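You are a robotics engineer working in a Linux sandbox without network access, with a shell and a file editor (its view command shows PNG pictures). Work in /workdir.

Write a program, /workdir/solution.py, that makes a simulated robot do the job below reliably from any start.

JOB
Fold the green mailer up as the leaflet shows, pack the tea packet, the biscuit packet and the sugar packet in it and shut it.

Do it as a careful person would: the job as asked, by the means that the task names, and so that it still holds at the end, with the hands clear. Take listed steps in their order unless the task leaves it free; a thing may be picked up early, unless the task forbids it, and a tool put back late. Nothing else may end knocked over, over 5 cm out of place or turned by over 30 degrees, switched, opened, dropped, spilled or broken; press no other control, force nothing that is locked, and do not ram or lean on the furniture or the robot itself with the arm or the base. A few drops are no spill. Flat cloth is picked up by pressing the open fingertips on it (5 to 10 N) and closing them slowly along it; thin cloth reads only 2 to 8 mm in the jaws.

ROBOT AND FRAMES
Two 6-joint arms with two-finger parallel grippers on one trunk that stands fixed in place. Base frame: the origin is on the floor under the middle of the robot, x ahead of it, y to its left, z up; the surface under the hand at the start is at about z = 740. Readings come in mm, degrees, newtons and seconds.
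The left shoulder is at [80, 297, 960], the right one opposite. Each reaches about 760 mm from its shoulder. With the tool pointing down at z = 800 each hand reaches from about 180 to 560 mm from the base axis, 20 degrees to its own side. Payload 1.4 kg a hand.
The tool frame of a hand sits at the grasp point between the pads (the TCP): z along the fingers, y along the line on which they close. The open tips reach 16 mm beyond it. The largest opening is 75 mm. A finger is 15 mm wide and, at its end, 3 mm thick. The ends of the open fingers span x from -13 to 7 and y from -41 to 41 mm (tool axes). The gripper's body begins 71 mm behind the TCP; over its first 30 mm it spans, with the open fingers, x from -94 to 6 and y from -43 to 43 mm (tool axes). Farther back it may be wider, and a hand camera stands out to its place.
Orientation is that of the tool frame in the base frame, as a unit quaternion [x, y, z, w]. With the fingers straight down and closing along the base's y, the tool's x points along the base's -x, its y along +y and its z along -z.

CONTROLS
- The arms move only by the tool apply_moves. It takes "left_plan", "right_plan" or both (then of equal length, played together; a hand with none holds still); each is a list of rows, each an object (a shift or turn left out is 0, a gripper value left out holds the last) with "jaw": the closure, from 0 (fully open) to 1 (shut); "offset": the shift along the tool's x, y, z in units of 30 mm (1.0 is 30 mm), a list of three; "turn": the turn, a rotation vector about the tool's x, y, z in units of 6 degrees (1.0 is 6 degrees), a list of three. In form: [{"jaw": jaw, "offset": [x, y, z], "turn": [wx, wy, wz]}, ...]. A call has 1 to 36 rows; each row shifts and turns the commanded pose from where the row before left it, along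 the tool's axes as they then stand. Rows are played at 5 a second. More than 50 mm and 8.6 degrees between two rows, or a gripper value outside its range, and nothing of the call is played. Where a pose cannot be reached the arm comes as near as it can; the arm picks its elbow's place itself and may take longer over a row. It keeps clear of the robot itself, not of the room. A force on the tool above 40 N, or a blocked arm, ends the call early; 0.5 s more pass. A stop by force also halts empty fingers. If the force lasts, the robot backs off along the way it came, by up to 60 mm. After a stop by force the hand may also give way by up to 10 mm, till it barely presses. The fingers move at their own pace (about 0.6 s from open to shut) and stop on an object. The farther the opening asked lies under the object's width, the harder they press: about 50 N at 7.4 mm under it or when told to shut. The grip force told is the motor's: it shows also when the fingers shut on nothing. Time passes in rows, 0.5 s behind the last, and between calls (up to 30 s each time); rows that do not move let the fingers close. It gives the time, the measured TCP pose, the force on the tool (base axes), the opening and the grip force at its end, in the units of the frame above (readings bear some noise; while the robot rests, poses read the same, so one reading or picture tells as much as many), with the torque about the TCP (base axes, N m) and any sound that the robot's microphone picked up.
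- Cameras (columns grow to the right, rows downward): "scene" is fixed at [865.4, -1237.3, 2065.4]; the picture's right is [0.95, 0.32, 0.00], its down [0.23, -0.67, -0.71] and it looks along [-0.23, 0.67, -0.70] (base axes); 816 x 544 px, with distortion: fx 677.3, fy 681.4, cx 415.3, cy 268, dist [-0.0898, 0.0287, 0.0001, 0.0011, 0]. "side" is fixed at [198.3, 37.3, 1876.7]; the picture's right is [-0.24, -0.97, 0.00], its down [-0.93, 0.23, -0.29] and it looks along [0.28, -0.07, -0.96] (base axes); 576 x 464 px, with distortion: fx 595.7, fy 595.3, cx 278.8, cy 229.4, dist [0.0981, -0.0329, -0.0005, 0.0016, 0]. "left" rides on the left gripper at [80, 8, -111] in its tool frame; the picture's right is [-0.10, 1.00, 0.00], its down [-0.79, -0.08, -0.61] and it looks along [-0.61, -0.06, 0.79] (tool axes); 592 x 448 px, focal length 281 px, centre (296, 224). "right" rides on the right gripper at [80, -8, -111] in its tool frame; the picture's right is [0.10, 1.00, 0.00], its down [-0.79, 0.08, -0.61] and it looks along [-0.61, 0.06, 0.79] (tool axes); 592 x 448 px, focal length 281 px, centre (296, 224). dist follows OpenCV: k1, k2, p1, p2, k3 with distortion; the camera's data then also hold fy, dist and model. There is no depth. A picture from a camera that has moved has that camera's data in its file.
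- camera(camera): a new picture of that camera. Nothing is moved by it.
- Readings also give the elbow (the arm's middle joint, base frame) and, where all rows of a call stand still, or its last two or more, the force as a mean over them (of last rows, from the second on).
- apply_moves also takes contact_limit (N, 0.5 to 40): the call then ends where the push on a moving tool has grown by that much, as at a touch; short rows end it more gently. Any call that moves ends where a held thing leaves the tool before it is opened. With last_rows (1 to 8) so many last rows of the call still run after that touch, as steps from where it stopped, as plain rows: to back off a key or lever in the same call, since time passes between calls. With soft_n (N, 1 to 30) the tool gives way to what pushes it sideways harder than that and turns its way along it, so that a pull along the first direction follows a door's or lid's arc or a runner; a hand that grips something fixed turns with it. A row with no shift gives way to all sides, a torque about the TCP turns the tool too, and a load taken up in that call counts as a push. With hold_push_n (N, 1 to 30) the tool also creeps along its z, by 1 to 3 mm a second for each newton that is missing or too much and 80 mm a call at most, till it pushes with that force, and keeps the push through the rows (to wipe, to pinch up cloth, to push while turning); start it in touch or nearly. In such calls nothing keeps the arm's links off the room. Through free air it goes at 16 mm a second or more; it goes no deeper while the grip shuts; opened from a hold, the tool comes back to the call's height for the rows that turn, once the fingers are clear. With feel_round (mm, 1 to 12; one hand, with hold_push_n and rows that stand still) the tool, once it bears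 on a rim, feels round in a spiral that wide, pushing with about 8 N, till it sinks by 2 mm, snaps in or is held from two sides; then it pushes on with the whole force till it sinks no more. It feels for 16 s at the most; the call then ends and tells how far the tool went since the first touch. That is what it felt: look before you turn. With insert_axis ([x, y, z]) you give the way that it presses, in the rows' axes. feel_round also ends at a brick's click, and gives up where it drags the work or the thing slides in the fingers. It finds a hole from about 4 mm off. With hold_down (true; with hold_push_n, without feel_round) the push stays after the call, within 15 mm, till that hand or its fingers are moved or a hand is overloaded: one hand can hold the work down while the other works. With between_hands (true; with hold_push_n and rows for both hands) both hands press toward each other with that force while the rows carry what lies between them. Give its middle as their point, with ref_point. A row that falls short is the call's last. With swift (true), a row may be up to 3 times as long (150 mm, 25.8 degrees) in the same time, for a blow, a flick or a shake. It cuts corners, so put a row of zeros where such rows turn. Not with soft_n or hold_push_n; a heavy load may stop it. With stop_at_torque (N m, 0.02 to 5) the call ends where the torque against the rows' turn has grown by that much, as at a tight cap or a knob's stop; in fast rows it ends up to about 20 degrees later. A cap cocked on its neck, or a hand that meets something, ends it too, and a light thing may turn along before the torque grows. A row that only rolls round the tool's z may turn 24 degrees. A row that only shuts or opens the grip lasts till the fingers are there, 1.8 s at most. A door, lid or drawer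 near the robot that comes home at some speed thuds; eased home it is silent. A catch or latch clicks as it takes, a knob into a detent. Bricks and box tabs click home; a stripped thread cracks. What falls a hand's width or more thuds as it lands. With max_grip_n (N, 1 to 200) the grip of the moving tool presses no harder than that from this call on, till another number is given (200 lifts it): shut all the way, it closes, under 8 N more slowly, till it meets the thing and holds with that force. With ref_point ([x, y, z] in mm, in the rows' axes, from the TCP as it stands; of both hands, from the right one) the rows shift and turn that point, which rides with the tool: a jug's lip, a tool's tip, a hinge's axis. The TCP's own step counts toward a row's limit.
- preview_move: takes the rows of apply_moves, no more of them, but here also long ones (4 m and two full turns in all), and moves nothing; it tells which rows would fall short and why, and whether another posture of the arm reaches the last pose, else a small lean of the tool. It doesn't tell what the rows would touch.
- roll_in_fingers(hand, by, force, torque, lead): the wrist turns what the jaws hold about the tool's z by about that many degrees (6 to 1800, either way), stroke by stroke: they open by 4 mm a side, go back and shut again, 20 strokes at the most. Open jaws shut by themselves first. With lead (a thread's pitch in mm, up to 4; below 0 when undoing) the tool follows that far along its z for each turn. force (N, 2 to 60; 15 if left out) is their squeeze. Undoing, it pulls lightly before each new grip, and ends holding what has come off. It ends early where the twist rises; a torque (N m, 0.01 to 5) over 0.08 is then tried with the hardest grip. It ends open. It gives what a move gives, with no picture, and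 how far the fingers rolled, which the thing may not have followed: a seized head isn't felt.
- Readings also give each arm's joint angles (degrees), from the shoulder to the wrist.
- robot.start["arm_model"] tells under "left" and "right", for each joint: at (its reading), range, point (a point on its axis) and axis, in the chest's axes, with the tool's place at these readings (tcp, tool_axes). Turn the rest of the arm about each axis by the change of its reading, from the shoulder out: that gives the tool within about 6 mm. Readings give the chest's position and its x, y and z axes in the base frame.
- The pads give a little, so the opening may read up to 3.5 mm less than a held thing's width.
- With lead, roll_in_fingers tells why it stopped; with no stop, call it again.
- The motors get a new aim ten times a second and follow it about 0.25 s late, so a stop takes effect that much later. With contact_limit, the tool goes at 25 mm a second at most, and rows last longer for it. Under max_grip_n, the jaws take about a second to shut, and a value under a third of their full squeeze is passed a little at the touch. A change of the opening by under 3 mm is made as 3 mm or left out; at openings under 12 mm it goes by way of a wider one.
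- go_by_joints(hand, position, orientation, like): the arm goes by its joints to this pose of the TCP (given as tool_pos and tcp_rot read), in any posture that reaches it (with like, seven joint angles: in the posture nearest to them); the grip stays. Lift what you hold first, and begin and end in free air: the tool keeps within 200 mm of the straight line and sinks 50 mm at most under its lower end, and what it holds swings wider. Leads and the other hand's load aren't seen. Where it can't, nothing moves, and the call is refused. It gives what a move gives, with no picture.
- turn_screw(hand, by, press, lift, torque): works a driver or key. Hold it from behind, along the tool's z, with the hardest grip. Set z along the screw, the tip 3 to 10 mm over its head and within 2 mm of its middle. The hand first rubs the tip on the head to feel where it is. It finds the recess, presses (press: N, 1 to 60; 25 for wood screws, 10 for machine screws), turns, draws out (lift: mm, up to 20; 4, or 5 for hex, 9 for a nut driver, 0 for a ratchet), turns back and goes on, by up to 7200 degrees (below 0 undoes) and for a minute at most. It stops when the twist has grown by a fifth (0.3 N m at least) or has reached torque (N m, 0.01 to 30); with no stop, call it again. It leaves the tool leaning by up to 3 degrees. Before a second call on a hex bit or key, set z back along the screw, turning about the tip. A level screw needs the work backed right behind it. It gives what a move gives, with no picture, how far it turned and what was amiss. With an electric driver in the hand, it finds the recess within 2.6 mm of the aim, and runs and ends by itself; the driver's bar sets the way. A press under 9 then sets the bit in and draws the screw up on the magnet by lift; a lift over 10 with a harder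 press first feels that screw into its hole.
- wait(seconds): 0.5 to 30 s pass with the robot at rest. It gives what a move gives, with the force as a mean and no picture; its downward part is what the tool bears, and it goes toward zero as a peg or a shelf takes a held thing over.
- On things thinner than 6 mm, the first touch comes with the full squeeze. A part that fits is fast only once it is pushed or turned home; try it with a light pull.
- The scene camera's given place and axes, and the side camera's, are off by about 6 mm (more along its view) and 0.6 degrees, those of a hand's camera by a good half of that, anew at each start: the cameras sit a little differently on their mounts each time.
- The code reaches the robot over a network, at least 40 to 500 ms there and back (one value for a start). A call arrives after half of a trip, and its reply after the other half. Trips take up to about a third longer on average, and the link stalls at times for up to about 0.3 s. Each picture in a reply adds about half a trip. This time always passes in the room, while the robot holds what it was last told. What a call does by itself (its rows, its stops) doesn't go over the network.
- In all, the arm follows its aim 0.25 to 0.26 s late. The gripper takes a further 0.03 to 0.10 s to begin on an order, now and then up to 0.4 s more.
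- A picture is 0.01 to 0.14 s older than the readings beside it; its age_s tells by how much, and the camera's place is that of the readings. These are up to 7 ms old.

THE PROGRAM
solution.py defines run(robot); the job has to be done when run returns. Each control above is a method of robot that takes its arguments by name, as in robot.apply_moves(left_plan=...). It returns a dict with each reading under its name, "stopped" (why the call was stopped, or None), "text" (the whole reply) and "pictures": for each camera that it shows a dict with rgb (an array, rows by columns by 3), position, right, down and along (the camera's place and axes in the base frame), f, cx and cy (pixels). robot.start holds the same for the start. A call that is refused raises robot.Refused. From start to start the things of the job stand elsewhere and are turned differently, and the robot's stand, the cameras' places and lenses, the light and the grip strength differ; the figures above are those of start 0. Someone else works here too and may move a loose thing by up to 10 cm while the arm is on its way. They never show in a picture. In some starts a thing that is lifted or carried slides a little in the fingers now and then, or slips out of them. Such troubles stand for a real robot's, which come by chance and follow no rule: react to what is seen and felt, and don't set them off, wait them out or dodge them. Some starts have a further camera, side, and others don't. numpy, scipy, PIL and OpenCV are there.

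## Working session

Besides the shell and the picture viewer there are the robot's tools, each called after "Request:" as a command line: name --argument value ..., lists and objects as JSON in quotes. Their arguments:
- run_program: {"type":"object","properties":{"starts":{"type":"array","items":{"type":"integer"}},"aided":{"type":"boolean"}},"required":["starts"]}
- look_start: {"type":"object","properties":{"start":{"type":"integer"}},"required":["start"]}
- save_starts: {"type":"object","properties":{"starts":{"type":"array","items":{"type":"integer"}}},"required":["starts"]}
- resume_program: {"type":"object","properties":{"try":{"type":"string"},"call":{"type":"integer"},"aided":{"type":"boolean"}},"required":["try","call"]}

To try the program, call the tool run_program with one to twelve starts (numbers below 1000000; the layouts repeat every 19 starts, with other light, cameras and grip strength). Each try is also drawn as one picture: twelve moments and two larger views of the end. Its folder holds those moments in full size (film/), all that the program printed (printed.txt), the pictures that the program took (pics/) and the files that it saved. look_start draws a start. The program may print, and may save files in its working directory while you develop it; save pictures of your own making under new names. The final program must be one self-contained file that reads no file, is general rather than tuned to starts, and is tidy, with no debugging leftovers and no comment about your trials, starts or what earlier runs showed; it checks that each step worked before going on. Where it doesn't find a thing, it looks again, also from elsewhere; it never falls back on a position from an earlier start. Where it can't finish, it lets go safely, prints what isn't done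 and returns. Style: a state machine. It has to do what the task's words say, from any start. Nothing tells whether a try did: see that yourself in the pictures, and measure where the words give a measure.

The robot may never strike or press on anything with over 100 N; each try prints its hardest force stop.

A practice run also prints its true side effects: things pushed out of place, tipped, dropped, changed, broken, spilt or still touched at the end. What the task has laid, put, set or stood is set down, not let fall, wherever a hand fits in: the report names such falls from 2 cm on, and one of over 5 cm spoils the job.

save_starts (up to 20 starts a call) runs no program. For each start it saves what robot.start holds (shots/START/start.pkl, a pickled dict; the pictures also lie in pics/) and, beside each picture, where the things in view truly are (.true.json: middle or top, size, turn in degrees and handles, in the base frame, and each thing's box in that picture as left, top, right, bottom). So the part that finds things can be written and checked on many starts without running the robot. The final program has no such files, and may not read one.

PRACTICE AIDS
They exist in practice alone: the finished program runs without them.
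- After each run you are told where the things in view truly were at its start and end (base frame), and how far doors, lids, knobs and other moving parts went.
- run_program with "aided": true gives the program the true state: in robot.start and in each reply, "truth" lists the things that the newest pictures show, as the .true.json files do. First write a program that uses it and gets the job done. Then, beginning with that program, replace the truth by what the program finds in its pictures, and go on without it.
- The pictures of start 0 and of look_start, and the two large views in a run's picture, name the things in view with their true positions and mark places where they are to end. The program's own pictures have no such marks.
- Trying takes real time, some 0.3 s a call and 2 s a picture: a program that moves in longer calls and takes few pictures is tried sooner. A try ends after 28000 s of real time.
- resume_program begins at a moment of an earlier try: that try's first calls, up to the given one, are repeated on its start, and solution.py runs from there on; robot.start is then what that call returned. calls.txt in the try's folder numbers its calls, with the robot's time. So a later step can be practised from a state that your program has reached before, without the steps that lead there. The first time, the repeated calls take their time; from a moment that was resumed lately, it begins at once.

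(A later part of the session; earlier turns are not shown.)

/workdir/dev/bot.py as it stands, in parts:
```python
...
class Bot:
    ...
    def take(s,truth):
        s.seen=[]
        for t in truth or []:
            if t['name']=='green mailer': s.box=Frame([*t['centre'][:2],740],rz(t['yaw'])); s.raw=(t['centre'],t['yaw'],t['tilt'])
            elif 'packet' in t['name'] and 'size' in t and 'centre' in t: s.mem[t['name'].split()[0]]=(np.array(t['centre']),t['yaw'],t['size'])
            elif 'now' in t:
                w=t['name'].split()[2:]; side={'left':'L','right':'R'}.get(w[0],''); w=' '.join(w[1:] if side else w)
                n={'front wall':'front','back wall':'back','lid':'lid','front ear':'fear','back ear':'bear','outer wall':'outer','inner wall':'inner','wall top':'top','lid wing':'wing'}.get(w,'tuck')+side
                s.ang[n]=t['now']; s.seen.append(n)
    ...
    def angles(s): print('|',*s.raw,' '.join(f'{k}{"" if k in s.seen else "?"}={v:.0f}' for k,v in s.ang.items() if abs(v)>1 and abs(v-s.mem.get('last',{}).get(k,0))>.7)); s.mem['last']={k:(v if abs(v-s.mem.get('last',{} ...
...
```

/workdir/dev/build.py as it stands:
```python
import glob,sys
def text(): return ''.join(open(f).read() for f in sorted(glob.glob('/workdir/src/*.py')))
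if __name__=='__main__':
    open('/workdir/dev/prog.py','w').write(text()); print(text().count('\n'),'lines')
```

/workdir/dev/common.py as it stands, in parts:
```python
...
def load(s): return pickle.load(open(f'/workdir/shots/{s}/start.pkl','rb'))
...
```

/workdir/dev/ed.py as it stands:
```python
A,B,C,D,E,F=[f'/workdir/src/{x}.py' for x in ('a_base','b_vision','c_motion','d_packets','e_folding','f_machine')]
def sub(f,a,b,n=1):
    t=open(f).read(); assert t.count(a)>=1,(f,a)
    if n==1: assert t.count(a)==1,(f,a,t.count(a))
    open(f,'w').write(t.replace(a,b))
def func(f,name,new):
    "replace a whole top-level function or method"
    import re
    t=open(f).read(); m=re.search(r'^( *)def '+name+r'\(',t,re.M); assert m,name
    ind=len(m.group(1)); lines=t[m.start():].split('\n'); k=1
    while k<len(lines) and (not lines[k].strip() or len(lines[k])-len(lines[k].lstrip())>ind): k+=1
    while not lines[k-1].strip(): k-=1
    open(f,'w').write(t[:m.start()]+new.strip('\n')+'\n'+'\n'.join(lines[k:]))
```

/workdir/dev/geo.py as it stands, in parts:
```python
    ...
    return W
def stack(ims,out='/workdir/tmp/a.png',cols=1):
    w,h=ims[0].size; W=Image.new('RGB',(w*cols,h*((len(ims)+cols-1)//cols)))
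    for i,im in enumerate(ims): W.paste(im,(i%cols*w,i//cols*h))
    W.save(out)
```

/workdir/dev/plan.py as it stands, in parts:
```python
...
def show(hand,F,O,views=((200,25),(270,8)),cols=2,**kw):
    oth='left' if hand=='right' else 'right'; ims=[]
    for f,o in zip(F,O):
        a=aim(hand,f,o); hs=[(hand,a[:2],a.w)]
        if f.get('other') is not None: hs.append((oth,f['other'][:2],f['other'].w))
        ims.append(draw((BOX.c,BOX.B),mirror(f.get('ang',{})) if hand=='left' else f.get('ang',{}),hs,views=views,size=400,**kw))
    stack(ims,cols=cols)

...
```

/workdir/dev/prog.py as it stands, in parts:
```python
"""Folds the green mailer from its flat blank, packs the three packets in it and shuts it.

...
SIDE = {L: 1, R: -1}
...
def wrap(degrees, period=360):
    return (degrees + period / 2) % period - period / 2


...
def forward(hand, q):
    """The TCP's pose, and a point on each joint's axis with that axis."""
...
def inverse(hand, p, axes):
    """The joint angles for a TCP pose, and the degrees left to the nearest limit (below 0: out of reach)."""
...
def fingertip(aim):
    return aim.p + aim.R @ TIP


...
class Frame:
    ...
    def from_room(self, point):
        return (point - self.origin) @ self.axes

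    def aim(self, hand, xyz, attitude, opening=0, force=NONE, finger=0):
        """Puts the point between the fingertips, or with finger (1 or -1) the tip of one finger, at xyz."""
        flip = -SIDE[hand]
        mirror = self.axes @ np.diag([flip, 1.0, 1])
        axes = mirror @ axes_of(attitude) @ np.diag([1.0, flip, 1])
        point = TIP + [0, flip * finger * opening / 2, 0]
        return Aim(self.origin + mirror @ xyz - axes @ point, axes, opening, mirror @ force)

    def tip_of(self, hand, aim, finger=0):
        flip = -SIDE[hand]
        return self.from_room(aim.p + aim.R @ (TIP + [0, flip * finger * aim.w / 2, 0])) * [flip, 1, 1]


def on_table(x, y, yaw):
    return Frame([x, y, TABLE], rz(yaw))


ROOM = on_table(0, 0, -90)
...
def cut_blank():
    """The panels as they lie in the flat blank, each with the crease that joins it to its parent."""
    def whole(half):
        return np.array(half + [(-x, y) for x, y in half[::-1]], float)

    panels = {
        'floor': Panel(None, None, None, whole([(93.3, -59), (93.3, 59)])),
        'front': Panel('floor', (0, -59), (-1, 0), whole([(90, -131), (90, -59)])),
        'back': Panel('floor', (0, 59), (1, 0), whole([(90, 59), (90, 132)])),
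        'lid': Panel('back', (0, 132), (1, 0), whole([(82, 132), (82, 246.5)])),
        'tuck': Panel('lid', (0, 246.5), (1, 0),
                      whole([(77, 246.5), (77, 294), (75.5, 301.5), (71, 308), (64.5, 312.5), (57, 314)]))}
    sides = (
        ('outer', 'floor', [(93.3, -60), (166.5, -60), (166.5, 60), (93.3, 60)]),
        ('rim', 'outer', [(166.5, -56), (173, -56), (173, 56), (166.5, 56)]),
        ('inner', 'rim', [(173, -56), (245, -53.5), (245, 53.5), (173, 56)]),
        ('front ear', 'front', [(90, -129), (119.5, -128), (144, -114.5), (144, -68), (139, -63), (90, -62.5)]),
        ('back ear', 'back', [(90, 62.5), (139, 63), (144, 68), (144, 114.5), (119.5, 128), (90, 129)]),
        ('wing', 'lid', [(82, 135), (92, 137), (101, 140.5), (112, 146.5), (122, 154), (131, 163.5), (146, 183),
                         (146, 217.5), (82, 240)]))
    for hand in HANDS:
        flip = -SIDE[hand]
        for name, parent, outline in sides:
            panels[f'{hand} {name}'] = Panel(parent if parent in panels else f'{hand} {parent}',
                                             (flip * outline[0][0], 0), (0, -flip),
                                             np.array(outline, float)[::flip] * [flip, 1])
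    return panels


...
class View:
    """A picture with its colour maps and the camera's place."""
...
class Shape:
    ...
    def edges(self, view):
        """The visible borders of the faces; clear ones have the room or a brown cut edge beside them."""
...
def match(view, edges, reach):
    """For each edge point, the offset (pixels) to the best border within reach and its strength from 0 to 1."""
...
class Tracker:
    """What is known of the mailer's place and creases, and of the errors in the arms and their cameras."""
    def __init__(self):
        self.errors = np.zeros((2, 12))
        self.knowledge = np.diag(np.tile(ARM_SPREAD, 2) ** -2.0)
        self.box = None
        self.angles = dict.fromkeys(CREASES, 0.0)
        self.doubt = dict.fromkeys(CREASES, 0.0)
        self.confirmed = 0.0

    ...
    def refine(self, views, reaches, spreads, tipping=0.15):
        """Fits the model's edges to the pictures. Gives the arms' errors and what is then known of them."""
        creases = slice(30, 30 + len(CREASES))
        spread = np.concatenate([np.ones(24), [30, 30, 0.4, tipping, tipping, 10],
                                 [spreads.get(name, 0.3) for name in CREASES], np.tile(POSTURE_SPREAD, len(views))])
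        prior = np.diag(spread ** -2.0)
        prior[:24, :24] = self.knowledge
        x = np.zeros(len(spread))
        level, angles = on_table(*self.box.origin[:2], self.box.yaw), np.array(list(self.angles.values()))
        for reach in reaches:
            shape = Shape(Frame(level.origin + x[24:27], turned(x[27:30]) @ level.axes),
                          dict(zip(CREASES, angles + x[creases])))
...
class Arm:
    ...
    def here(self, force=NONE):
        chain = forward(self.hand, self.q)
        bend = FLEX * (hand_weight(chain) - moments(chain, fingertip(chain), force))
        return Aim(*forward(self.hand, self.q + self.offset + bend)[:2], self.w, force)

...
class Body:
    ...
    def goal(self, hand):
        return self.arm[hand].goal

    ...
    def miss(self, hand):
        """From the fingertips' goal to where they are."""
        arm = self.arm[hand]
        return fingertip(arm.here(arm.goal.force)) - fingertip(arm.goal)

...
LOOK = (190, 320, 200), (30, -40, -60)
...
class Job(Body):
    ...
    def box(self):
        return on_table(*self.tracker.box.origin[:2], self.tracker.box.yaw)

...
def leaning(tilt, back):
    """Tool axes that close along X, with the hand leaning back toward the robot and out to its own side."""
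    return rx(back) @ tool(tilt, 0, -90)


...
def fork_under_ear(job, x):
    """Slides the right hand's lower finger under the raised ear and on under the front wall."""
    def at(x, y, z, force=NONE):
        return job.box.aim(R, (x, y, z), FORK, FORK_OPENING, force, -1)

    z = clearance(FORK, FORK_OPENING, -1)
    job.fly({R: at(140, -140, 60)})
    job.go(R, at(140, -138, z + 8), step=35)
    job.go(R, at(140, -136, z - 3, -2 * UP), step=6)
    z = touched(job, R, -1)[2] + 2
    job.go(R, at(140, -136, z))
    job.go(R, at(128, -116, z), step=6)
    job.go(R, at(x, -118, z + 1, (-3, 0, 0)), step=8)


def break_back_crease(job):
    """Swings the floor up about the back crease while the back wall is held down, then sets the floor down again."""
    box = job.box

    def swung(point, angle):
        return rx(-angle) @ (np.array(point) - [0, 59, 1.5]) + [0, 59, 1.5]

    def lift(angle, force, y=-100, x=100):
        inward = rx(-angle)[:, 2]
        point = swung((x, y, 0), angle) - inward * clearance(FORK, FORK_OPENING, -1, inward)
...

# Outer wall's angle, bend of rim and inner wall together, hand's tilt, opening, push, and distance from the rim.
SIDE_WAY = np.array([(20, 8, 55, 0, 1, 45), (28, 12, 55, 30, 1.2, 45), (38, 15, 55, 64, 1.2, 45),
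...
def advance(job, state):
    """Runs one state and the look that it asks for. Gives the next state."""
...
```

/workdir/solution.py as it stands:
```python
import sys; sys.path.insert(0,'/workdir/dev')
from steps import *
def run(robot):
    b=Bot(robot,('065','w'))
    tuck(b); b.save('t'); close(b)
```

```bash
cd /workdir; cat > dev/har.py <<'EOF'
import sys,re,glob,pickle,inspect,copy,time,traceback,numpy as np
sys.path.insert(0,'/workdir/dev')
import prog as P
from prog import *
np.set_printoptions(precision=1,suppress=True,linewidth=220)
NAMES={'front wall':'front','back wall':'back','lid':'lid','front ear':'front ear','back ear':'back ear','outer wall':'outer','inner wall':'inner','wall top':'rim','lid wing':'wing'}
def short(n): return ''.join(w[0] for w in n.split()[:-1]).upper()+n.split()[-1][:4]
class Proxy:
    def __init__(s,robot):
        s.robot=robot; s.start=robot.start; s.Refused=robot.Refused; s.n=0; s.ang={}; s.when={}; s.box=None; s.pk={}; s.shown={}; s.t=0; s.last=robot.start; s.take(robot.start)
    def take(s,r):
        s.t=r.get('t',s.t)
        for t in r.get('truth') or []:
            if t['name']=='green mailer': s.box=(*t['centre'],t['yaw'],t['tilt'])
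            elif t['name'].endswith('packet') and 'centre' in t: s.pk[t['name'].split()[0]]=(*t['centre'],t['yaw'],t['tilt'])
            elif 'now' in t:
                w=t['name'].split()[2:]; side=w[0]+' ' if w[0] in HANDS else ''; n=side+NAMES.get(' '.join(w[1:] if side else w),'tuck')
                s.ang[n]=t['now']; s.when[n]=s.n
    def __getattr__(s,name):
        def call(**k):
            s.n+=1; r=getattr(s.robot,name)(**k); s.take(r)
            if name!='camera':
                s.last=r
                extra=[l for l in r['text'].split('\n') if l.strip() and not re.match(r'(stops so far|t:|left_|right_|chest|left joints|right joints|truth)',l)]
                if extra: print(f'    ! {s.n}',' | '.join(extra)[:220])
            return r
        return call
    def changes(s):
        out=[]
        for k,v in s.ang.items():
            if abs(v-s.shown.get(k,0))>1.5: out.append(f'{short(k)}={v:.0f}'); s.shown[k]=v
        for k,v in [('box',s.box)]+list(s.pk.items()):
            if v and np.abs(wrap(np.array(v)-s.shown.get(k,0))).max()>1.5: out.append(f'{k}({",".join(f"{x:.0f}" for x in v)})'); s.shown[k]=np.array(v)
        return ' '.join(out)
def where():
    f=[f for f in inspect.stack(0)[2:8] if f.filename.endswith('prog.py') and f.function not in('go','advance','move','sweep','fly')]
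    return '<'.join(f'{x.function}:{x.lineno}' for x in f[:2])
class HJob(Job):
    cheat=False; film=()
    def move(s,ways,*a,**k):
        try: super().move(ways,*a,**k)
        finally: s.log(ways)
    def log(s,hands,tag=''):
        r=s.robot; w=where(); txt=''
        for h in hands:
            a=s.arm[h]; fl=[-SIDE[h],1,1]; bx=s.box if s.tracker.box else ROOM
            txt+=f' {h[0]} at{np.round(bx.tip_of(h,a.here(a.goal.force))).astype(int)} e{np.round(s.miss(h)@bx.axes*fl).astype(int)} F{np.round(np.array(r.last[h+"_force"])@bx.axes*fl).astype(int)} w{a.w:.0f}'
        print(f'   {r.n} {w}{tag}',re.sub(r'\[ +','[',re.sub(' +',' ',txt)),'|',r.changes())
        if any(f in w for f in s.film): r.camera(camera='scene')
    def wait(s,t):
        super().wait(t); c=s.robot.changes()
        if c or t>1: print(f'   {s.robot.n} wait {t} w{s.arm[L].w:.0f},{s.arm[R].w:.0f} |',c)
    def view(s,cam):
        v=super().view(cam); r=s.robot
        pickle.dump(dict(pic=v.picture,cam=cam,w=s.arm[cam].w if cam in HANDS else 0,ang=dict(r.ang),box=r.box,pk=dict(r.pk),errors=s.tracker.errors,goal=s.goal(cam) if cam in HANDS else 0,where=where()),open(f'v{r.n:04d}.pkl','wb')); v.n=r.n
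        return v
    def look(s,*a,**k):
        r=s.robot; s.tracker.angles.update(s.expected); prior=copy.deepcopy(s.tracker); choices=s.choices; t0=time.process_time(); n0=r.n
        try: return super().look(*a,**k)
        finally:
            pickle.dump(dict(prior=prior,choices=choices,post=s.tracker,first=n0,last=r.n,ang=dict(r.ang),when=dict(r.when),box=r.box),open(f'look{r.n:04d}.pkl','wb'))
            s.compare(f'LOOK {time.process_time()-t0:.1f}s')
            if s.cheat: s.tracker.angles.update({k:v for k,v in r.ang.items() if r.when[k]>=r.n-1})
    def compare(s,tag):
        r=s.robot; t=s.tracker
        if not r.box: return print(' ',tag,r.n,f'conf {t.confirmed:.2f}',s.box.origin[:2],round(s.box.yaw),' '.join(f'{short(k)}={v:.0f}' for k,v in t.angles.items() if abs(v)>6))
        print(' ',tag,r.n,f'conf {t.confirmed:.2f} box',r.box,'err',s.box.origin[:2]-r.box[:2],f'{wrap(s.box.yaw-r.box[3]):.1f} |',
              ' '.join(f'{short(k)}{"" if r.when.get(k,-9)>=r.n-1 else "?"}={r.ang.get(k,0):.0f}'+(f'({v-r.ang.get(k,0):+.0f})' if abs(v-r.ang.get(k,0))>2.5 else '') for k,v in t.angles.items() if abs(v)>6 or abs(r.ang.get(k,0))>6))
    def calibrate(s,views):
        super().calibrate(views); s.compare('CAL'); print('   errors',s.tracker.errors[0],s.tracker.errors[1])
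_note=P.note_packets
def note(job,views,names):
    _note(job,views,names); pk=job.robot.pk
    print('   packets',' '.join(n+(f'{job.packets[n].centre[:2]}'+(f' err{job.packets[n].centre[:2]-pk[n][:2]} {wrap(job.packets[n].yaw-pk[n][3],180):.0f}' if n in pk else '') if n in job.packets else ' LOST') for n in names))
P.note_packets=note
def run(robot,stop=None,resume=None,cheat=False,film=(),steps=999,first=None,prep=None):
    r=Proxy(robot); job=HJob(r); state=survey; job.cheat=cheat; job.film=film
    if resume:
        d=pickle.load(open(glob.glob(f'/workdir/runs/{resume[0]}_*/s{resume[1]:04d}.pkl')[0],'rb'))
        job.__dict__.update(d['job']); r.__dict__.update(d['proxy']); state=getattr(P,first or d['state'])
    if prep: prep(job)
    try:
        while state and steps:
            if job.choices is not None and (state.__name__==stop or steps==1 and 0): job.look()
            pickle.dump(dict(job={k:v for k,v in job.__dict__.items() if k not in('robot','cheat','film')},state=state.__name__,proxy={k:r.__dict__[k] for k in('n','ang','when','box','pk','shown')}),open(f's{r.n:04d}.pkl','wb'))
            print(f'STATE {state.__name__} call {r.n} t {r.t:.0f} clock {time.strftime("%H:%M:%S")}')
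            if state.__name__==stop: break
            state=advance(job,state); steps-=1
        if not steps and job.choices is not None: job.look()
    except (GiveUp,Halt,robot.Refused) as e: print('GIVEUP',state.__name__,repr(e))
    except Exception: traceback.print_exc(file=sys.stdout)
    print('END',r.n,f't {r.t:.0f}',time.strftime("%H:%M:%S"),job.tries)
EOF
cat > dev/sol.sh <<'EOF'
#!/bin/bash
python3 /workdir/dev/build.py
printf "import sys; sys.path.insert(0,'/workdir/dev')\nimport har\ndef run(robot): har.run(robot,$1)\n" > /workdir/solution.py
EOF
cat > dev/show.sh <<'EOF'
#!/bin/bash
# show.sh N : summary lines of the newest N runs
for d in $(ls -d /workdir/runs/* | tail -${1:-1}); do echo "== $d"; grep -E "${G:-^[A-Za-z]|^  [A-Z]|^    !|packets}" $d/printed.txt | cut -c1-${W:-230}; done
EOF
chmod +x dev/*.sh; dev/sol.sh "stop='back_wall'"
```

```text
1845 lines
```

Request:
run_program --starts '[16,5,3]' --aided true

```text
start 16: the program ran to its end; ended at 95 s after 60 calls; force stops 0; side effects: none; picture: runs/069_start16/film.png
truly, at the start (base frame, mm): green mailer middle [433.0, -37.0, 741.0], turned -33.0 degrees; tea packet middle [538.0, 432.0, 748.0], turned 67.0 degrees; green mailer inside top [435.0, -33.0, 743.0], turned -33.0 degrees; biscuit packet middle [686.0, 314.0, 748.0], turned 78.0 degrees; sugar packet middle [496.0, -397.0, 748.0], turned -78.0 degrees; green mailer left inner wall middle [258.0, 77.0, 741.0], turned to 0.0 degrees (shut 90.0, open 0.0); green mailer left wall top middle [291.0, 56.0, 741.0], turned to 0.0 degrees (shut 90.0, open 0.0); green mailer left back ear middle [387.0, 106.0, 741.0], turned to 0.0 degrees (shut 90.0, open 0.0); green mailer left outer wall middle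 [324.0, 34.0, 741.0], turned to -0.0 degrees (shut 90.0, open 0.0); green mailer left lid wing middle [445.0, 181.0, 741.0], turned to 0.0 degrees (shut 90.0, open 0.0); green mailer left front ear middle [284.0, -52.0, 741.0], turned to -0.0 degrees (shut 90.0, open 0.0); green mailer back wall middle [485.0, 43.0, 741.0], turned to -0.0 degrees (shut 90.0, open 0.0); green mailer lid middle [537.0, 122.0, 741.0], turned to -0.0 degrees (shut 90.0, open 0.0); green mailer front wall middle [381.0, -117.0, 741.0], turned to 0.0 degrees (shut 90.0, open 0.0); green mailer tuck flap middle [586.0, 197.0, 741.0], turned to -0.0 degrees (shut 90.0, open 0.0); green mailer right front ear middle [479.0, -179.0, 741.0], turned to -0.0 degrees (shut 90.0, open 0.0)
truly, at the end (base frame, mm): green mailer middle [423.0, 36.0, 742.0], turned -44.0 degrees; tea packet middle [538.0, 432.0, 748.0], turned 67.0 degrees; green mailer inside top [425.0, 39.0, 743.0], turned -44.0 degrees; biscuit packet middle [393.0, 439.0, 748.0], turned 179.0 degrees; sugar packet middle [496.0, -397.0, 748.0], turned -78.0 degrees; green mailer front wall middle [357.0, -33.0, 742.0], turned to 0.2 degrees (shut 90.0, open 0.0); green mailer right front ear middle [441.0, -113.0, 742.0], turned to 0.0 degrees (shut 90.0, open 0.0); green mailer left outer wall middle [329.0, 126.0, 742.0], turned to 0.0 degrees (shut 90.0, open 0.0); green mailer back wall middle [489.0, 105.0, 742.0], turned to -0.0 degrees (shut 90.0, open 0.0); green mailer left back ear middle [404.0, 184.0, 742.0], turned to 0.5 degrees (shut 90.0, open 0.0); green mailer right outer wall middle [516.0, -54.0, 742.0], turned to -0.0 degrees (shut 90.0, open 0.0); green mailer left front ear middle [273.0, 48.0, 742.0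], turned to 0.3 degrees (shut 90.0, open 0.0); green mailer left wall top middle [300.0, 153.0, 742.0], turned to -0.0 degrees (shut 90.0, open 0.0); green mailer right wall top middle [545.0, -82.0, 742.0], turned to -0.0 degrees (shut 90.0, open 0.0); green mailer left inner wall middle [272.0, 181.0, 742.0], turned to 0.0 degrees (shut 90.0, open 0.0); green mailer right back ear middle [572.0, 23.0, 742.0], turned to 0.1 degrees (shut 90.0, open 0.0)
truly, parts that move: green mailer left inner wall turns from 90 (shut) to 0 (open) degrees: 0 at the start, 0 to 0 on the way, 0 at the end; green mailer left wall top turns from 90 (shut) to 0 (open) degrees: 0 at the start, 0 to 0 on the way, -0 at the end; green mailer left back ear turns from 90 (shut) to 0 (open) degrees: 0 at the start, 0 to 0.5 on the way, 0.5 at the end; green mailer left outer wall turns from 90 (shut) to 0 (open) degrees: -0 at the start, -0 to -0 on the way, 0 at the end; green mailer left lid wing turns from 90 (shut) to 0 (open) degrees: 0 at the start, 0 to 0.4 on the way, 0.4 at the end; green mailer left front ear turns from 90 (shut) to 0 (open) degrees: -0 at the start, -0 to 0.3 on the way, 0.3 at the end; green mailer back wall turns from 90 (shut) to 0 (open) degrees: -0 at the start, -0 to -0 on the way, -0 at the end; green mailer lid turns from 90 (shut) to 0 (open) degrees: -0 at the start, -0 to 0.1 on the way, 0 at the end
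93,355,748,77,0)
   26 park:1133<clear_table:1639  l at[298 380 6] e[1 -1 -2] F[-1 0 1] w49 | biscuit(393,439,748,179,1)
   27 grip:822<park:1134  l at[296 380 8] e[-1 -1 -1] F[-3 2 -2] w70 | 
   29 park:1135<clear_table:1639  l at[286 373 104] e[-5 2 1] F[0 0 -2] w70 | 
   packets biscuit[391.8 445.9] err[-1.2  6.9] 0
STATE clear_table call 30 t 51 clock 15:20:13
STATE place_blank call 30 t 51 clock 15:20:13
   31 views_from:971<look:984  l at[216 123 199] e[-1 0 -1] F[-1 2 1] w0 r at[-12 -196 201] e[2 2 1] F[2 1 1] w0 | 
  LOOK 0.2s 33 conf 0.92 box (433.0, -37.0, 741.0, -33.0, 0) err [3.5 6.9] 0.6 | 
   34 drag_blank:1212<place_blank:1655  l at[68 119 59] e[1 -2 -3] F[3 0 1] w0 r at[67 -44 56] e[0 -3 -6] F[-2 -3 0] w0 | 
   35 drag_blank:1213<place_blank:1655  l at[66 121 5] e[-1 0 2] F[1 0 3] w0 r at[68 -41 5] e[0 0 2] F[1 -1 3] w0 | 
   36 drag_blank:1214<place_blank:1655  l at[94 199 5] e[-1 9 0] F[-1 -2 7] w0 r at[-11 6 7] e[-4 6 2] F[2 -3 5] w0 | box(422,37,741,-44,0)
STATE place_blank call 36 t 63 clock 15:20:36
   37 views_from:971<look:984  l at[169 22 200] e[2 -4 0] F[-2 1 1] w0 r at[111 -237 201] e[1 -4 1] F[1 2 1] w0 | 
  LOOK 0.4s 39 conf 0.91 box (423.0, 36.0, 742.0, -44.0, 0) err [1.7 6.4] 1.0 | 
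STATE calibrate call 39 t 67 clock 15:20:45
   40 views_from:971<calibrate:1660  l at[221 21 199] e[1 -2 -1] F[-1 0 1] w0 r at[66 -284 198] e[0 -1 -2] F[0 1 1] w0 | 
   43 views_from:971<calibrate:1660  l at[97 66 89] e[-1 -3 -1] F[3 -1 1] w0 r at[119 -167 89] e[-1 -2 -1] F[0 -3 2] w0 | 
   46 views_from:971<calibrate:1660  l at[-3 37 120] e[-3 -1 0] F[4 -2 -1] w0 r at[96 -64 119] e[0 1 -1] F[-1 -5 -1] w0 | 
   49 views_from:971<calibrate:1660  l at[56 83 119] e[1 1 -1] F[-5 2 0] w0 r at[134 -126 118] e[-2 -3 -2] F[2 4 0] w0 | 
   52 views_from:971<calibrate:1660  l at[184 1 121] e[-2 0 1] F[-1 2 2] w0 r at[52 -245 123] e[5 2 3] F[2 1 0] w0 | 
   55 views_from:971<calibrate:1660  l at[89 191 147] e[2 2 -3] F[1 -3 0] w0 r at[244 -167 148] e[3 -5 -2] F[-4 -1 -1] w0 | 
   58 views_from:971<calibrate:1660  l at[30 -8 88] e[0 -4 -2] F[3 -2 1] w0 r at[50 -95 85] e[-2 -3 -5] F[-1 -3 1] w0 | 
  CAL 60 conf 0.86 box (423.0, 36.0, 742.0, -44.0, 0) err [2.8 9.9] 1.4 | 
   errors [-0.6  0.  -0.3  0.7  2.  -0.9 -0.4  2.   2.5 -0.2 -0.1  0. ] [ 2.  -0.2 -0.2 -2.9  0.7 -0.8 -1.1 -2.2  3.7  0.   0.1 -0. ]
STATE back_wall call 60 t 94 clock 15:21:35
END 60 t 94 15:21:35 {'find the flat mailer': 1, 'put the biscuit packet aside': 2, 'move the blank into place': 1}

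start 5: the program ran to its end; ended at 212 s after 121 calls; force stops 0; side effects: none; picture: runs/069_start5/film.png
truly, at the start (base frame, mm): green mailer middle [464.0, -28.0, 741.0], turned 149.0 degrees; tea packet middle [529.0, 277.0, 748.0], turned -151.0 degrees; green mailer inside top [462.0, -31.0, 743.0], turned 149.0 degrees; biscuit packet middle [332.0, 213.0, 748.0], turned -79.0 degrees; sugar packet middle [534.0, -309.0, 748.0], turned 102.0 degrees; green mailer right lid wing middle [273.0, -133.0, 741.0], turned to 0.0 degrees (shut 90.0, open 0.0); green mailer right back ear middle [316.0, -48.0, 741.0], turned to 0.0 degrees (shut 90.0, open 0.0); green mailer lid middle [366.0, -190.0, 741.0], turned to -0.0 degrees (shut 90.0, open 0.0); green mailer back wall middle [415.0, -110.0, 741.0], turned to -0.0 degrees (shut 90.0, open 0.0); green mailer right inner wall middle [286.0, 80.0, 741.0], turned to 0.0 degrees (shut 90.0, open 0.0); green mailer right wall top middle [319.0, 60.0, 741.0], turned to 0.0 degrees (shut 90.0, open 0.0); green mailer right outer wall middle [353.0, 40.0, 741.0], turned to -0.0 degrees (shut 90.0, open 0.0); green mailer right front ear middle [414.0, 113.0, 741.0], turned to -0.0 degrees (shut 90.0, open 0.0); green mailer tuck flap middle [320.0, -267.0, 741.0], turned to -0.0 degrees (shut 90.0, open 0.0); green mailer left lid wing middle [460.0, -246.0, 741.0], turned to 0.0 degrees (shut 90.0, open 0.0); green mailer left back ear middle [515.0, -169.0, 741.0], turned to 0.0 degrees (shut 90.0, open 0.0)
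truly, at the end (base frame, mm): green mailer middle [420.0, 57.0, 742.0], turned -51.0 degrees; tea packet middle [499.0, 461.0, 748.0], turned -178.0 degrees; green mailer inside top [423.0, 59.0, 743.0], turned -51.0 degrees; biscuit packet middle [377.0, 455.0, 748.0], turned 1.0 degrees; sugar packet middle [518.0, -403.0, 748.0], turned 2.0 degrees; green mailer right front ear middle [421.0, -93.0, 742.0], turned to 0.1 degrees (shut 90.0, open 0.0); green mailer front wall middle [346.0, -4.0, 742.0], turned to 0.1 degrees (shut 90.0, open 0.0); green mailer left outer wall middle [337.0, 157.0, 742.0], turned to 0.0 degrees (shut 90.0, open 0.0); green mailer right outer wall middle [502.0, -44.0, 742.0], turned to 0.0 degrees (shut 90.0, open 0.0); green mailer back wall middle [494.0, 118.0, 742.0], turned to -0.0 degrees (shut 90.0, open 0.0); green mailer right wall top middle [527.0, -75.0, 742.0], turned to 0.1 degrees (shut 90.0, open 0.0); green mailer left front ear middle [273.0, 87.0, 742.0], turned to 0.4 degrees (shut 90.0, open 0.0); green mailer left back ear middle [419.0, 207.0, 742.0], turned to 0.1 degrees (shut 90.0, open 0.0); green mailer left wall top middle [312.0, 188.0, 742.0], turned to -0.0 degrees (shut 90.0, open 0.0); green mailer right inner wall middle [552.0, -105.0, 742.0], turned to -0.0 degrees (shut 90.0, open 0.0); green mailer left inner wall middle [287.0, 219.0, 742.0], turned to 0.0 degrees (shut 90.0, open 0.0)
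truly, parts that move: green mailer right lid wing turns from 90 (shut) to 0 (open) degrees: 0 at the start, 0 to 0.9 on the way, 0.9 at the end; green mailer right back ear turns from 90 (shut) to 0 (open) degrees: 0 at the start, 0 to 0.9 on the way, 0.1 at the end; green mailer lid turns from 90 (shut) to 0 (open) degrees: -0 at the start, -0 to 0.1 on the way, 0 at the end; green mailer back wall turns from 90 (shut) to 0 (open) degrees: -0 at the start, -0.1 to -0 on the way, -0 at the end; green mailer right inner wall turns from 90 (shut) to 0 (open) degrees: 0 at the start, -0.1 to 0 on the way, -0 at the end; green mailer right wall top turns from 90 (shut) to 0 (open) degrees: 0 at the start, -0.1 to 0.1 on the way, 0.1 at the end; green mailer right outer wall turns from 90 (shut) to 0 (open) degrees: -0 at the start, -0 to 0.1 on the way, 0 at the end; green mailer right front ear turns from 90 (shut) to 0 (open) degrees: -0 at the start, -0 to 0.1 on the way, 0.1 at the end
0 -3 0] w0 | 
   90 drag_blank:1213<place_blank:1655  l at[82 105 8] e[0 -1 5] F[3 -1 8] w0 r at[81 -25 4] e[0 0 1] F[1 0 3] w0 | 
   91 drag_blank:1214<place_blank:1655  l at[85 103 7] e[-9 8 2] F[-3 5 10] w0 r at[87 -14 3] e[1 -2 -2] F[-2 -6 8] w0 | box(418,57,741,-51,0)
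STATE place_blank call 91 t 169 clock 15:24:10
   92 views_from:971<look:984  l at[169 26 200] e[2 0 0] F[-2 1 2] w0 r at[106 -236 200] e[-5 -2 0] F[2 4 1] w0 | 
  LOOK 0.4s 94 conf 0.92 box (418.0, 57.0, 742.0, -51.0, 0) err [-1.1 -6.9] -1.2 | 
   95 drag_blank:1212<place_blank:1655  l at[80 106 58] e[1 -2 -4] F[2 -2 0] w0 r at[80 -25 62] e[0 3 0] F[-1 -3 0] w0 | 
   96 drag_blank:1213<place_blank:1655  l at[78 111 8] e[-2 3 5] F[2 -1 7] w0 r at[80 -29 5] e[0 -1 2] F[0 0 3] w0 | box(420,57,741,-51,0)
   97 drag_blank:1214<place_blank:1655  l at[78 108 7] e[-12 9 2] F[-4 4 8] w0 r at[82 -25 2] e[1 -3 -3] F[0 -7 9] w0 | 
STATE place_blank call 97 t 182 clock 15:24:34
   98 views_from:971<look:984  l at[168 25 200] e[1 -1 0] F[0 1 1] w0 r at[109 -237 197] e[-2 -4 -3] F[2 2 0] w0 | 
  LOOK 0.4s 100 conf 0.90 box (420.0, 57.0, 742.0, -51.0, 0) err [-1.7 -7.4] -0.8 | 
STATE calibrate call 100 t 185 clock 15:24:43
   101 views_from:971<calibrate:1660  l at[213 -10 195] e[2 -1 -5] F[-1 0 0] w0 r at[115 -270 200] e[-4 -1 0] F[0 0 1] w0 | 
   104 views_from:971<calibrate:1660  l at[95 52 89] e[-3 -2 -1] F[3 0 1] w0 r at[152 -141 90] e[-1 3 0] F[0 -2 0] w0 | 
   107 views_from:971<calibrate:1660  l at[0 36 118] e[4 -1 -2] F[6 -2 -1] w0 r at[114 -52 120] e[0 -3 0] F[-1 -4 0] w0 | 
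   110 views_from:971<calibrate:1660  l at[58 74 119] e[0 1 -1] F[-3 2 0] w0 r at[162 -102 117] e[-1 -2 -3] F[0 4 0] w0 | 
   113 views_from:971<calibrate:1660  l at[174 -26 121] e[0 0 1] F[-1 2 1] w0 r at[94 -236 120] e[1 1 0] F[3 2 1] w0 | 
   116 views_from:971<calibrate:1660  l at[107 178 145] e[1 3 -5] F[1 -2 0] w0 r at[270 -120 148] e[-2 3 -2] F[-3 -1 0] w0 | 
   119 views_from:971<calibrate:1660  l at[23 -10 85] e[4 -2 -5] F[3 -3 0] w0 r at[73 -83 87] e[-1 -1 -3] F[-1 -2 1] w0 | 
  CAL 121 conf 0.87 box (420.0, 57.0, 742.0, -51.0, 0) err [  0.3 -15.5] -1.8 | 
   errors [ 2.1 -0.1 -0.1 -2.4 -0.7 -0.  -2.4  1.4 -1.  -0.8 -0.4 -0. ] [-2.4  0.1  0.2  2.5 -0.7 -3.5 -0.8 -4.   0.  -0.  -0.3 -0.2]
STATE back_wall call 121 t 212 clock 15:25:30
END 121 t 212 15:25:30 {'find the flat mailer': 1, 'put the sugar packet aside': 1, 'put the tea packet aside': 1, 'put the biscuit packet aside': 1, 'move the blank into place': 8}

start 3: the program ran to its end; ended at 119 s after 80 calls; force stops 0; side effects: none; picture: runs/069_start3/film.png
truly, at the start (base frame, mm): green mailer middle [398.0, 27.0, 741.0], turned -58.0 degrees; tea packet middle [364.0, 323.0, 748.0], turned 176.0 degrees; green mailer inside top [402.0, 29.0, 743.0], turned -58.0 degrees; biscuit packet middle [507.0, 348.0, 748.0], turned 55.0 degrees; sugar packet middle [345.0, -200.0, 748.0], turned 128.0 degrees; green mailer left inner wall middle [287.0, 204.0, 741.0], turned to 0.0 degrees (shut 90.0, open 0.0); green mailer left wall top middle [308.0, 170.0, 741.0], turned to 0.0 degrees (shut 90.0, open 0.0); green mailer front wall middle [318.0, -24.0, 741.0], turned to 0.0 degrees (shut 90.0, open 0.0); green mailer left outer wall middle [329.0, 137.0, 741.0],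 turned to -0.0 degrees (shut 90.0, open 0.0); green mailer left back ear middle [416.0, 175.0, 741.0], turned to 0.0 degrees (shut 90.0, open 0.0); green mailer right front ear middle [380.0, -122.0, 741.0], turned to -0.0 degrees (shut 90.0, open 0.0); green mailer left front ear middle [257.0, 75.0, 741.0], turned to -0.0 degrees (shut 90.0, open 0.0); green mailer left lid wing middle [500.0, 220.0, 741.0], turned to 0.0 degrees (shut 90.0, open 0.0); green mailer right outer wall middle [467.0, -84.0, 741.0], turned to -0.0 degrees (shut 90.0, open 0.0); green mailer back wall middle [479.0, 77.0, 741.0], turned to -0.0 degrees (shut 90.0, open 0.0); green mailer right wall top middle [489.0, -117.0, 741.0], turned to 0.0 degrees (shut 90.0, open 0.0)
truly, at the end (base frame, mm): green mailer middle [421.0, 47.0, 742.0], turned -49.0 degrees; tea packet middle [395.0, 526.0, 748.0], turned -180.0 degrees; green mailer inside top [424.0, 50.0, 743.0], turned -49.0 degrees; biscuit packet middle [487.0, 447.0, 748.0], turned 0.0 degrees; sugar packet middle [391.0, -412.0, 748.0], turned 180.0 degrees; green mailer right front ear middle [425.0, -102.0, 742.0], turned to 0.0 degrees (shut 90.0, open 0.0); green mailer front wall middle [348.0, -15.0, 742.0], turned to 0.1 degrees (shut 90.0, open 0.0); green mailer back wall middle [493.0, 110.0, 742.0], turned to -0.0 degrees (shut 90.0, open 0.0); green mailer right outer wall middle [505.0, -51.0, 742.0], turned to 0.0 degrees (shut 90.0, open 0.0); green mailer left outer wall middle [336.0, 146.0, 742.0], turned to 0.0 degrees (shut 90.0, open 0.0); green mailer right wall top middle [531.0, -81.0, 742.0], turned to 0.0 degrees (shut 90.0, open 0.0); green mailer left back ear middle [416.0, 197.0, 742.0],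 turned to 0.1 degrees (shut 90.0, open 0.0); green mailer left front ear middle [273.0, 74.0, 742.0], turned to 0.0 degrees (shut 90.0, open 0.0); green mailer left wall top middle [310.0, 176.0, 742.0], turned to 0.0 degrees (shut 90.0, open 0.0); green mailer right inner wall middle [557.0, -111.0, 742.0], turned to 0.0 degrees (shut 90.0, open 0.0); green mailer right back ear middle [568.0, 21.0, 742.0], turned to 0.1 degrees (shut 90.0, open 0.0)
truly, parts that move: green mailer left inner wall turns from 90 (shut) to 0 (open) degrees: 0 at the start, 0 to 0 on the way, 0 at the end; green mailer left wall top turns from 90 (shut) to 0 (open) degrees: 0 at the start, 0 to 0 on the way, 0 at the end; green mailer front wall turns from 90 (shut) to 0 (open) degrees: 0 at the start, 0 to 0.1 on the way, 0.1 at the end; green mailer left outer wall turns from 90 (shut) to 0 (open) degrees: -0 at the start, -0 to -0 on the way, 0 at the end; green mailer left back ear turns from 90 (shut) to 0 (open) degrees: 0 at the start, 0 to 0.1 on the way, 0.1 at the end; green mailer right front ear turns from 90 (shut) to 0 (open) degrees: -0 at the start, -0 to -0 on the way, 0 at the end; green mailer left front ear turns from 90 (shut) to 0 (open) degrees: -0 at the start, -0 to -0 on the way, 0 at the end; green mailer left lid wing turns from 90 (shut) to 0 (open) degrees: 0 at the start, 0 to 0.1 on the way, 0.1 at the end
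-1] F[1 0 3] w38 | sugar(391,-412,748,180,0)
   47 grip:822<park:1134  r at[366 -237 1] e[-2 -2 -2] F[-2 -3 1] w60 | 
   49 park:1135<clear_table:1639  r at[368 -236 100] e[-1 -1 2] F[0 -1 -2] w60 | 
   packets sugar[ 387. -411.] err[-4.  1.] 1
STATE clear_table call 50 t 74 clock 15:20:51
STATE place_blank call 50 t 74 clock 15:20:51
   51 views_from:971<look:984  l at[173 28 198] e[-2 0 -2] F[-1 2 1] w0 r at[144 -177 201] e[-1 -1 1] F[2 3 2] w0 | 
  LOOK 0.2s 53 conf 0.92 box (398.0, 27.0, 741.0, -58.0, 0) err [-8.8  0. ] 0.6 | 
   54 drag_blank:1212<place_blank:1655  l at[82 107 60] e[-1 3 -2] F[3 -1 0] w0 r at[82 -25 57] e[-1 -1 -5] F[0 -3 1] w0 | 
   55 drag_blank:1213<place_blank:1655  l at[83 103 4] e[0 -2 1] F[1 1 4] w0 r at[84 -25 5] e[1 -1 2] F[0 -1 3] w0 | 
   56 drag_blank:1214<place_blank:1655  l at[107 124 5] e[1 3 0] F[-4 -1 8] w0 r at[82 27 2] e[2 2 -3] F[1 -7 8] w0 | box(420,47,741,-49,0)
STATE place_blank call 56 t 86 clock 15:21:17
   57 views_from:971<look:984  l at[167 23 200] e[0 -3 0] F[-1 1 0] w0 r at[109 -236 200] e[-1 -3 0] F[0 1 0] w0 | 
  LOOK 0.3s 59 conf 0.91 box (421.0, 47.0, 742.0, -49.0, 0) err [-11.4   1.7] 0.1 | 
STATE calibrate call 59 t 90 clock 15:21:27
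   60 views_from:971<calibrate:1660  l at[207 4 200] e[0 -4 0] F[-1 -1 2] w0 r at[108 -269 199] e[-1 -1 -1] F[1 0 2] w0 | 
   63 views_from:971<calibrate:1660  l at[88 65 89] e[-2 -1 -1] F[3 0 1] w0 r at[151 -143 90] e[0 2 0] F[0 -3 1] w0 | 
   66 views_from:971<calibrate:1660  l at[-9 42 120] e[1 -2 0] F[4 -1 0] w0 r at[117 -51 120] e[1 -3 0] F[-1 -5 -1] w0 | 
   69 views_from:971<calibrate:1660  l at[50 82 119] e[1 -1 -1] F[-5 1 -1] w0 r at[163 -102 119] e[1 -1 -1] F[1 3 0] w0 | 
   72 views_from:971<calibrate:1660  l at[169 -10 120] e[-1 0 0] F[-1 2 0] w0 r at[87 -233 123] e[1 1 3] F[1 1 1] w0 | 
   75 views_from:971<calibrate:1660  l at[92 188 150] e[1 1 0] F[0 -4 0] w0 r at[272 -130 149] e[2 -1 -1] F[-3 -2 0] w0 | 
   78 views_from:971<calibrate:1660  l at[14 -1 87] e[-1 -1 -3] F[3 -2 0] w0 r at[72 -79 87] e[-4 0 -3] F[-2 -1 2] w0 | 
  CAL 80 conf 0.87 box (421.0, 47.0, 742.0, -49.0, 0) err [-11.8   4.1] 0.6 | 
   errors [-0.9  0.1  0.3  3.  -0.8 -0.2 -1.  -1.2  3.9  0.2 -0.3  0. ] [ 1.1 -0.2  0.4  0.5  0.3 -2.5 -3.2 -1.2  4.5  0.1  0.1 -0.3]
STATE back_wall call 80 t 118 clock 15:22:15
END 80 t 118 15:22:15 {'find the flat mailer': 1, 'put the biscuit packet aside': 1, 'put the tea packet aside': 1, 'put the sugar packet aside': 1, 'move the blank into place': 1}
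```

```bash
cd /workdir; dev/show.sh 3
```

```text
== /workdir/runs/069_start16
STATE survey call 0 t 0 clock 15:18:52
  CAL 9 conf 0.91 box (433.0, -37.0, 741.0, -33.0, 0) err [4.4 6.5] 0.7 | 
   packets tea[535.5 439.8] err[-2.5  7.8] 1 biscuit[687.1 324.1] err[ 1.1 10.1] 1 sugar[ 505.1 -389. ] err[9.1 8. ] 2
STATE clear_table call 9 t 9 clock 15:19:12
STATE clear_table call 12 t 22 clock 15:19:28
   13 views_from:971<seek_packets:1046  l at[240 181 251] e[8 -5 1] F[1 1 -1] w0 r at[33 -239 249] e[-2 -1 -1] F[-3 -1 -2] w0 | 
   packets biscuit[596.1 363.3] err[1.1 9.3] 2
   packets biscuit[588.2 364.7] err[-6.8 10.7] 1
   packets biscuit[391.8 445.9] err[-1.2  6.9] 0
STATE clear_table call 30 t 51 clock 15:20:13
STATE place_blank call 30 t 51 clock 15:20:13
  LOOK 0.2s 33 conf 0.92 box (433.0, -37.0, 741.0, -33.0, 0) err [3.5 6.9] 0.6 | 
STATE place_blank call 36 t 63 clock 15:20:36
  LOOK 0.4s 39 conf 0.91 box (423.0, 36.0, 742.0, -44.0, 0) err [1.7 6.4] 1.0 | 
STATE calibrate call 39 t 67 clock 15:20:45
  CAL 60 conf 0.86 box (423.0, 36.0, 742.0, -44.0, 0) err [2.8 9.9] 1.4 | 
STATE back_wall call 60 t 94 clock 15:21:35
END 60 t 94 15:21:35 {'find the flat mailer': 1, 'put the biscuit packet aside': 2, 'move the blank into place': 1}
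== /workdir/runs/069_start3
STATE survey call 0 t 0 clock 15:18:50
  CAL 9 conf 0.93 box (398.0, 27.0, 741.0, -58.0, 0) err [-7.6  0.1] 0.5 | 
   packets tea[354.8 324. ] err[-9.2  1. ] 0 biscuit[498.3 348.9] err[-8.7  0.9] 1 sugar[ 338.7 -199.1] err[-6.3  0.9] -0
STATE clear_table call 9 t 9 clock 15:19:10
   packets biscuit[495.4 353.4] err[-11.6   5.4] 1
   packets biscuit[479.  450.8] err[-8.   3.8] -0
STATE clear_table call 24 t 33 clock 15:19:46
   packets tea[354.7 323.5] err[-9.3  0.5] 0
   packets tea[384.1 530.6] err[-10.9   4.6] 1
STATE clear_table call 36 t 51 clock 15:20:17
   packets sugar[ 340.2 -198.3] err[-4.8  1.7] 0
   packets sugar[ 387. -411.] err[-4.  1.] 1
STATE clear_table call 50 t 74 clock 15:20:51
STATE place_blank call 50 t 74 clock 15:20:51
  LOOK 0.2s 53 conf 0.92 box (398.0, 27.0, 741.0, -58.0, 0) err [-8.8  0. ] 0.6 | 
STATE place_blank call 56 t 86 clock 15:21:17
  LOOK 0.3s 59 conf 0.91 box (421.0, 47.0, 742.0, -49.0, 0) err [-11.4   1.7] 0.1 | 
STATE calibrate call 59 t 90 clock 15:21:27
  CAL 80 conf 0.87 box (421.0, 47.0, 742.0, -49.0, 0) err [-11.8   4.1] 0.6 | 
STATE back_wall call 80 t 118 clock 15:22:15
END 80 t 118 15:22:15 {'find the flat mailer': 1, 'put the biscuit packet aside': 1, 'put the tea packet aside': 1, 'put the sugar packet aside': 1, 'move the blank into place': 1}
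== /workdir/runs/069_start5
STATE survey call 0 t 0 clock 15:18:49
  CAL 9 conf 0.89 box (464.0, -28.0, 741.0, 149.0, 0) err [-1.6 -5.6] -1.3 | 
   packets tea[533.9 268.4] err[ 4.9 -8.6] -1 biscuit[336.8 209.6] err[ 4.8 -3.4] -0 sugar[ 526.  -315.2] err[-8.  -6.2] -1
STATE clear_table call 9 t 8 clock 15:19:05
   packets sugar[ 521.1 -316.2] err[-12.9  -7.2] -1
   packets sugar[ 513.1 -408.8] err[-4.9 -5.8] -1
STATE clear_table call 23 t 33 clock 15:19:42
   packets tea[539.3 270.2] err[10.3 -6.8] -1
   packets tea[509.8 455. ] err[10.8 -6. ] -1
STATE clear_table call 35 t 51 clock 15:20:13
   packets biscuit[336.6 210.7] err[ 4.6 -2.3] -1
   packets biscuit[387.5 448. ] err[10.5 -7. ] -1
STATE clear_table call 49 t 73 clock 15:20:48
STATE place_blank call 49 t 73 clock 15:20:48
  LOOK 0.2s 52 conf 0.89 box (464.0, -28.0, 741.0, 149.0, 0) err [-1.4 -7. ] -1.3 | 
STATE place_blank call 55 t 86 clock 15:21:17
  LOOK 0.4s 58 conf 0.88 box (471.0, 75.0, 742.0, 148.0, 0) err [-0.6 -7.9] -1.5 | 
STATE place_blank call 61 t 101 clock 15:21:48
  LOOK 0.4s 64 conf 0.89 box (452.0, 100.0, 742.0, 177.0, 0) err [-0.1 -7.4] -1.2 | 
STATE place_blank call 67 t 115 clock 15:22:17
  LOOK 0.4s 70 conf 0.89 box (442.0, 111.0, 742.0, -160.0, 0) err [-0.6 -7.4] -1.5 | 
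STATE place_blank call 73 t 129 clock 15:22:49
  LOOK 0.4s 76 conf 0.94 box (418.0, 95.0, 742.0, -130.0, 0) err [-1.3 -6.9] -0.9 | 
STATE place_blank call 79 t 143 clock 15:23:19
  LOOK 0.4s 82 conf 0.91 box (403.0, 60.0, 741.0, -81.0, 0) err [-1.  -6.1] -1.0 | 
STATE place_blank call 85 t 156 clock 15:23:43
  LOOK 0.4s 88 conf 0.91 box (413.0, 57.0, 742.0, -54.0, 0) err [-0.7 -6.4] -1.3 | 
STATE place_blank call 91 t 169 clock 15:24:10
  LOOK 0.4s 94 conf 0.92 box (418.0, 57.0, 742.0, -51.0, 0) err [-1.1 -6.9] -1.2 | 
STATE place_blank call 97 t 182 clock 15:24:34
  LOOK 0.4s 100 conf 0.90 box (420.0, 57.0, 742.0, -51.0, 0) err [-1.7 -7.4] -0.8 | 
STATE calibrate call 100 t 185 clock 15:24:43
  CAL 121 conf 0.87 box (420.0, 57.0, 742.0, -51.0, 0) err [  0.3 -15.5] -1.8 | 
STATE back_wall call 121 t 212 clock 15:25:30
END 121 t 212 15:25:30 {'find the flat mailer': 1, 'put the sugar packet aside': 1, 'put the tea packet aside': 1, 'put the biscuit packet aside': 1, 'move the blank into place': 8}
```

```bash
cd /workdir; python3 - <<'EOF'
import sys; sys.path.insert(0,'/workdir/dev')
from ed import *
sub('dev/har.py',"    r=Proxy(robot); job=HJob(r)","    sys.stdout=open('log.txt','w',buffering=1); r=Proxy(robot); job=HJob(r)")
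sub('dev/show.sh',"printed.txt","log.txt")
sub('dev/show.sh',"|^  [A-Z]|","|^  (LOOK|CAL)|")
EOF
cat > dev/vw.py <<'EOF'
import sys,glob,pickle,copy,numpy as np
sys.path.insert(0,'/workdir/dev')
import build; open('/workdir/dev/prog.py','w').write(build.text())
import prog as P
from prog import *
np.set_printoptions(precision=1,suppress=True,linewidth=220)
def rd(run,start): return glob.glob(f'/workdir/runs/{run:03d}_start{start}')[0]
def load(d,a=0,b=9999):
    out=[]
    for f in sorted(glob.glob(d+'/v*.pkl')):
        n=int(f[-8:-4])
        if a<=n<=b:
            x=pickle.load(open(f,'rb')); v=View(x['pic'],x['cam'],x['w']) if x['cam'] in HANDS else View(x['pic']); v.meta=x; v.n=n; out.append(v)
    return out
def draw(v,shape,scale=1):
    im=cv2.resize(np.ascontiguousarray(v.picture['rgb']),None,fx=scale,fy=scale,interpolation=cv2.INTER_CUBIC); e=shape.edges(v)
    for p,c in zip(e.pixel,e.clear): cv2.circle(im,tuple(np.round((p+.5)*scale-.5).astype(int).tolist()),1,(255,0,0) if c else (0,80,255),-1)
    return im
def sheet(ims,cols=2,out='/workdir/tmp/a.png'):
    h,w=ims[0].shape[:2]; W=np.zeros((h*((len(ims)+cols-1)//cols),w*cols,3),np.uint8)
    for i,im in enumerate(ims): W[i//cols*h:i//cols*h+h,i%cols*w:i%cols*w+w]=im
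    cv2.imwrite(out,W[...,::-1])
EOF
cat > tmp/t7.py <<'EOF'
import sys; sys.path.insert(0,'/workdir/dev')
from vw import *
import inspect
src=inspect.getsource(Tracker.refine); import textwrap
src=textwrap.dedent(src).replace('[30, 30, 0.4, tipping, tipping, 10]','[self.sp, self.sp, 0.4, tipping, tipping, self.sp/2]').replace('self.confirmed =','self.cov=covariance; self.x=x; self.confirmed =')
exec(src,P.__dict__); Tracker.refine=P.refine
TEST=[((154,-92,3),(10,0,-90)),((55,-92,3),(20,-20,-20)),((100,-118,3),(62,-70,-90)),((131,-70,40),(45,-45,-120)),((131,60,40),(50,-12,-90)),((90,8,25),leaning(0,34)),((134,60,130),(58,0,0)),((35,-59,47),(0,0,0)),((10,30,250),(54,0,0))]
def tips(t,ref):
    out=[]
    for k,h in enumerate(HANDS):
        for xyz,att in TEST:
            a=on_table(400,10,-90).aim(h,xyz,att); q=inverse(h,a.p,a.R)[0]
            c=forward(h,q+t.errors[k,:6]); out.append(t.box.from_room(fingertip(c)))
    return np.array(out)
for st,a in ((16,41),(5,102),(3,61)):
    d=rd(69,st); vs=load(d,a); b=vs[-1].meta['box']; res=[]
    for sp in (30,.4):
        t=Tracker(); t.sp=sp; t.box=on_table(b[0],b[1],b[3]); t.calibrate(vs)
        print(st,sp,'conf',round(t.confirmed,2),'err',t.box.origin-[b[0],b[1],740],round(t.box.yaw-b[3],1),'sd',np.sqrt(np.diag(t.cov))[24:30],'\n   ',t.errors[0],t.errors[1],'posture rms',np.round(t.x[47:].reshape(-1,6).std(0),2).tolist())
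        res.append(tips(t,None))
    print(np.round(res[0]-res[1],1).reshape(2,-1))
EOF
python3 tmp/t7.py
```

```text
Traceback (most recent call last):
  File "/workdir/tmp/t7.py", line 19, in <module>
    print(st,sp,'conf',round(t.confirmed,2),'err',t.box.origin-[b[0],b[1],740],round(t.box.yaw-b[3],1),'sd',np.sqrt(np.diag(t.cov))[24:30],'\n   ',t.errors[0],t.errors[1],'posture rms',np.round(t.x[47:].reshape(-1,6).std(0),2).tolist())
                                                                                                                                                                                                  ~~~~~~~~~~~~~~~~^^^^^^
ValueError: cannot reshape array of size 83 into shape (6)
```

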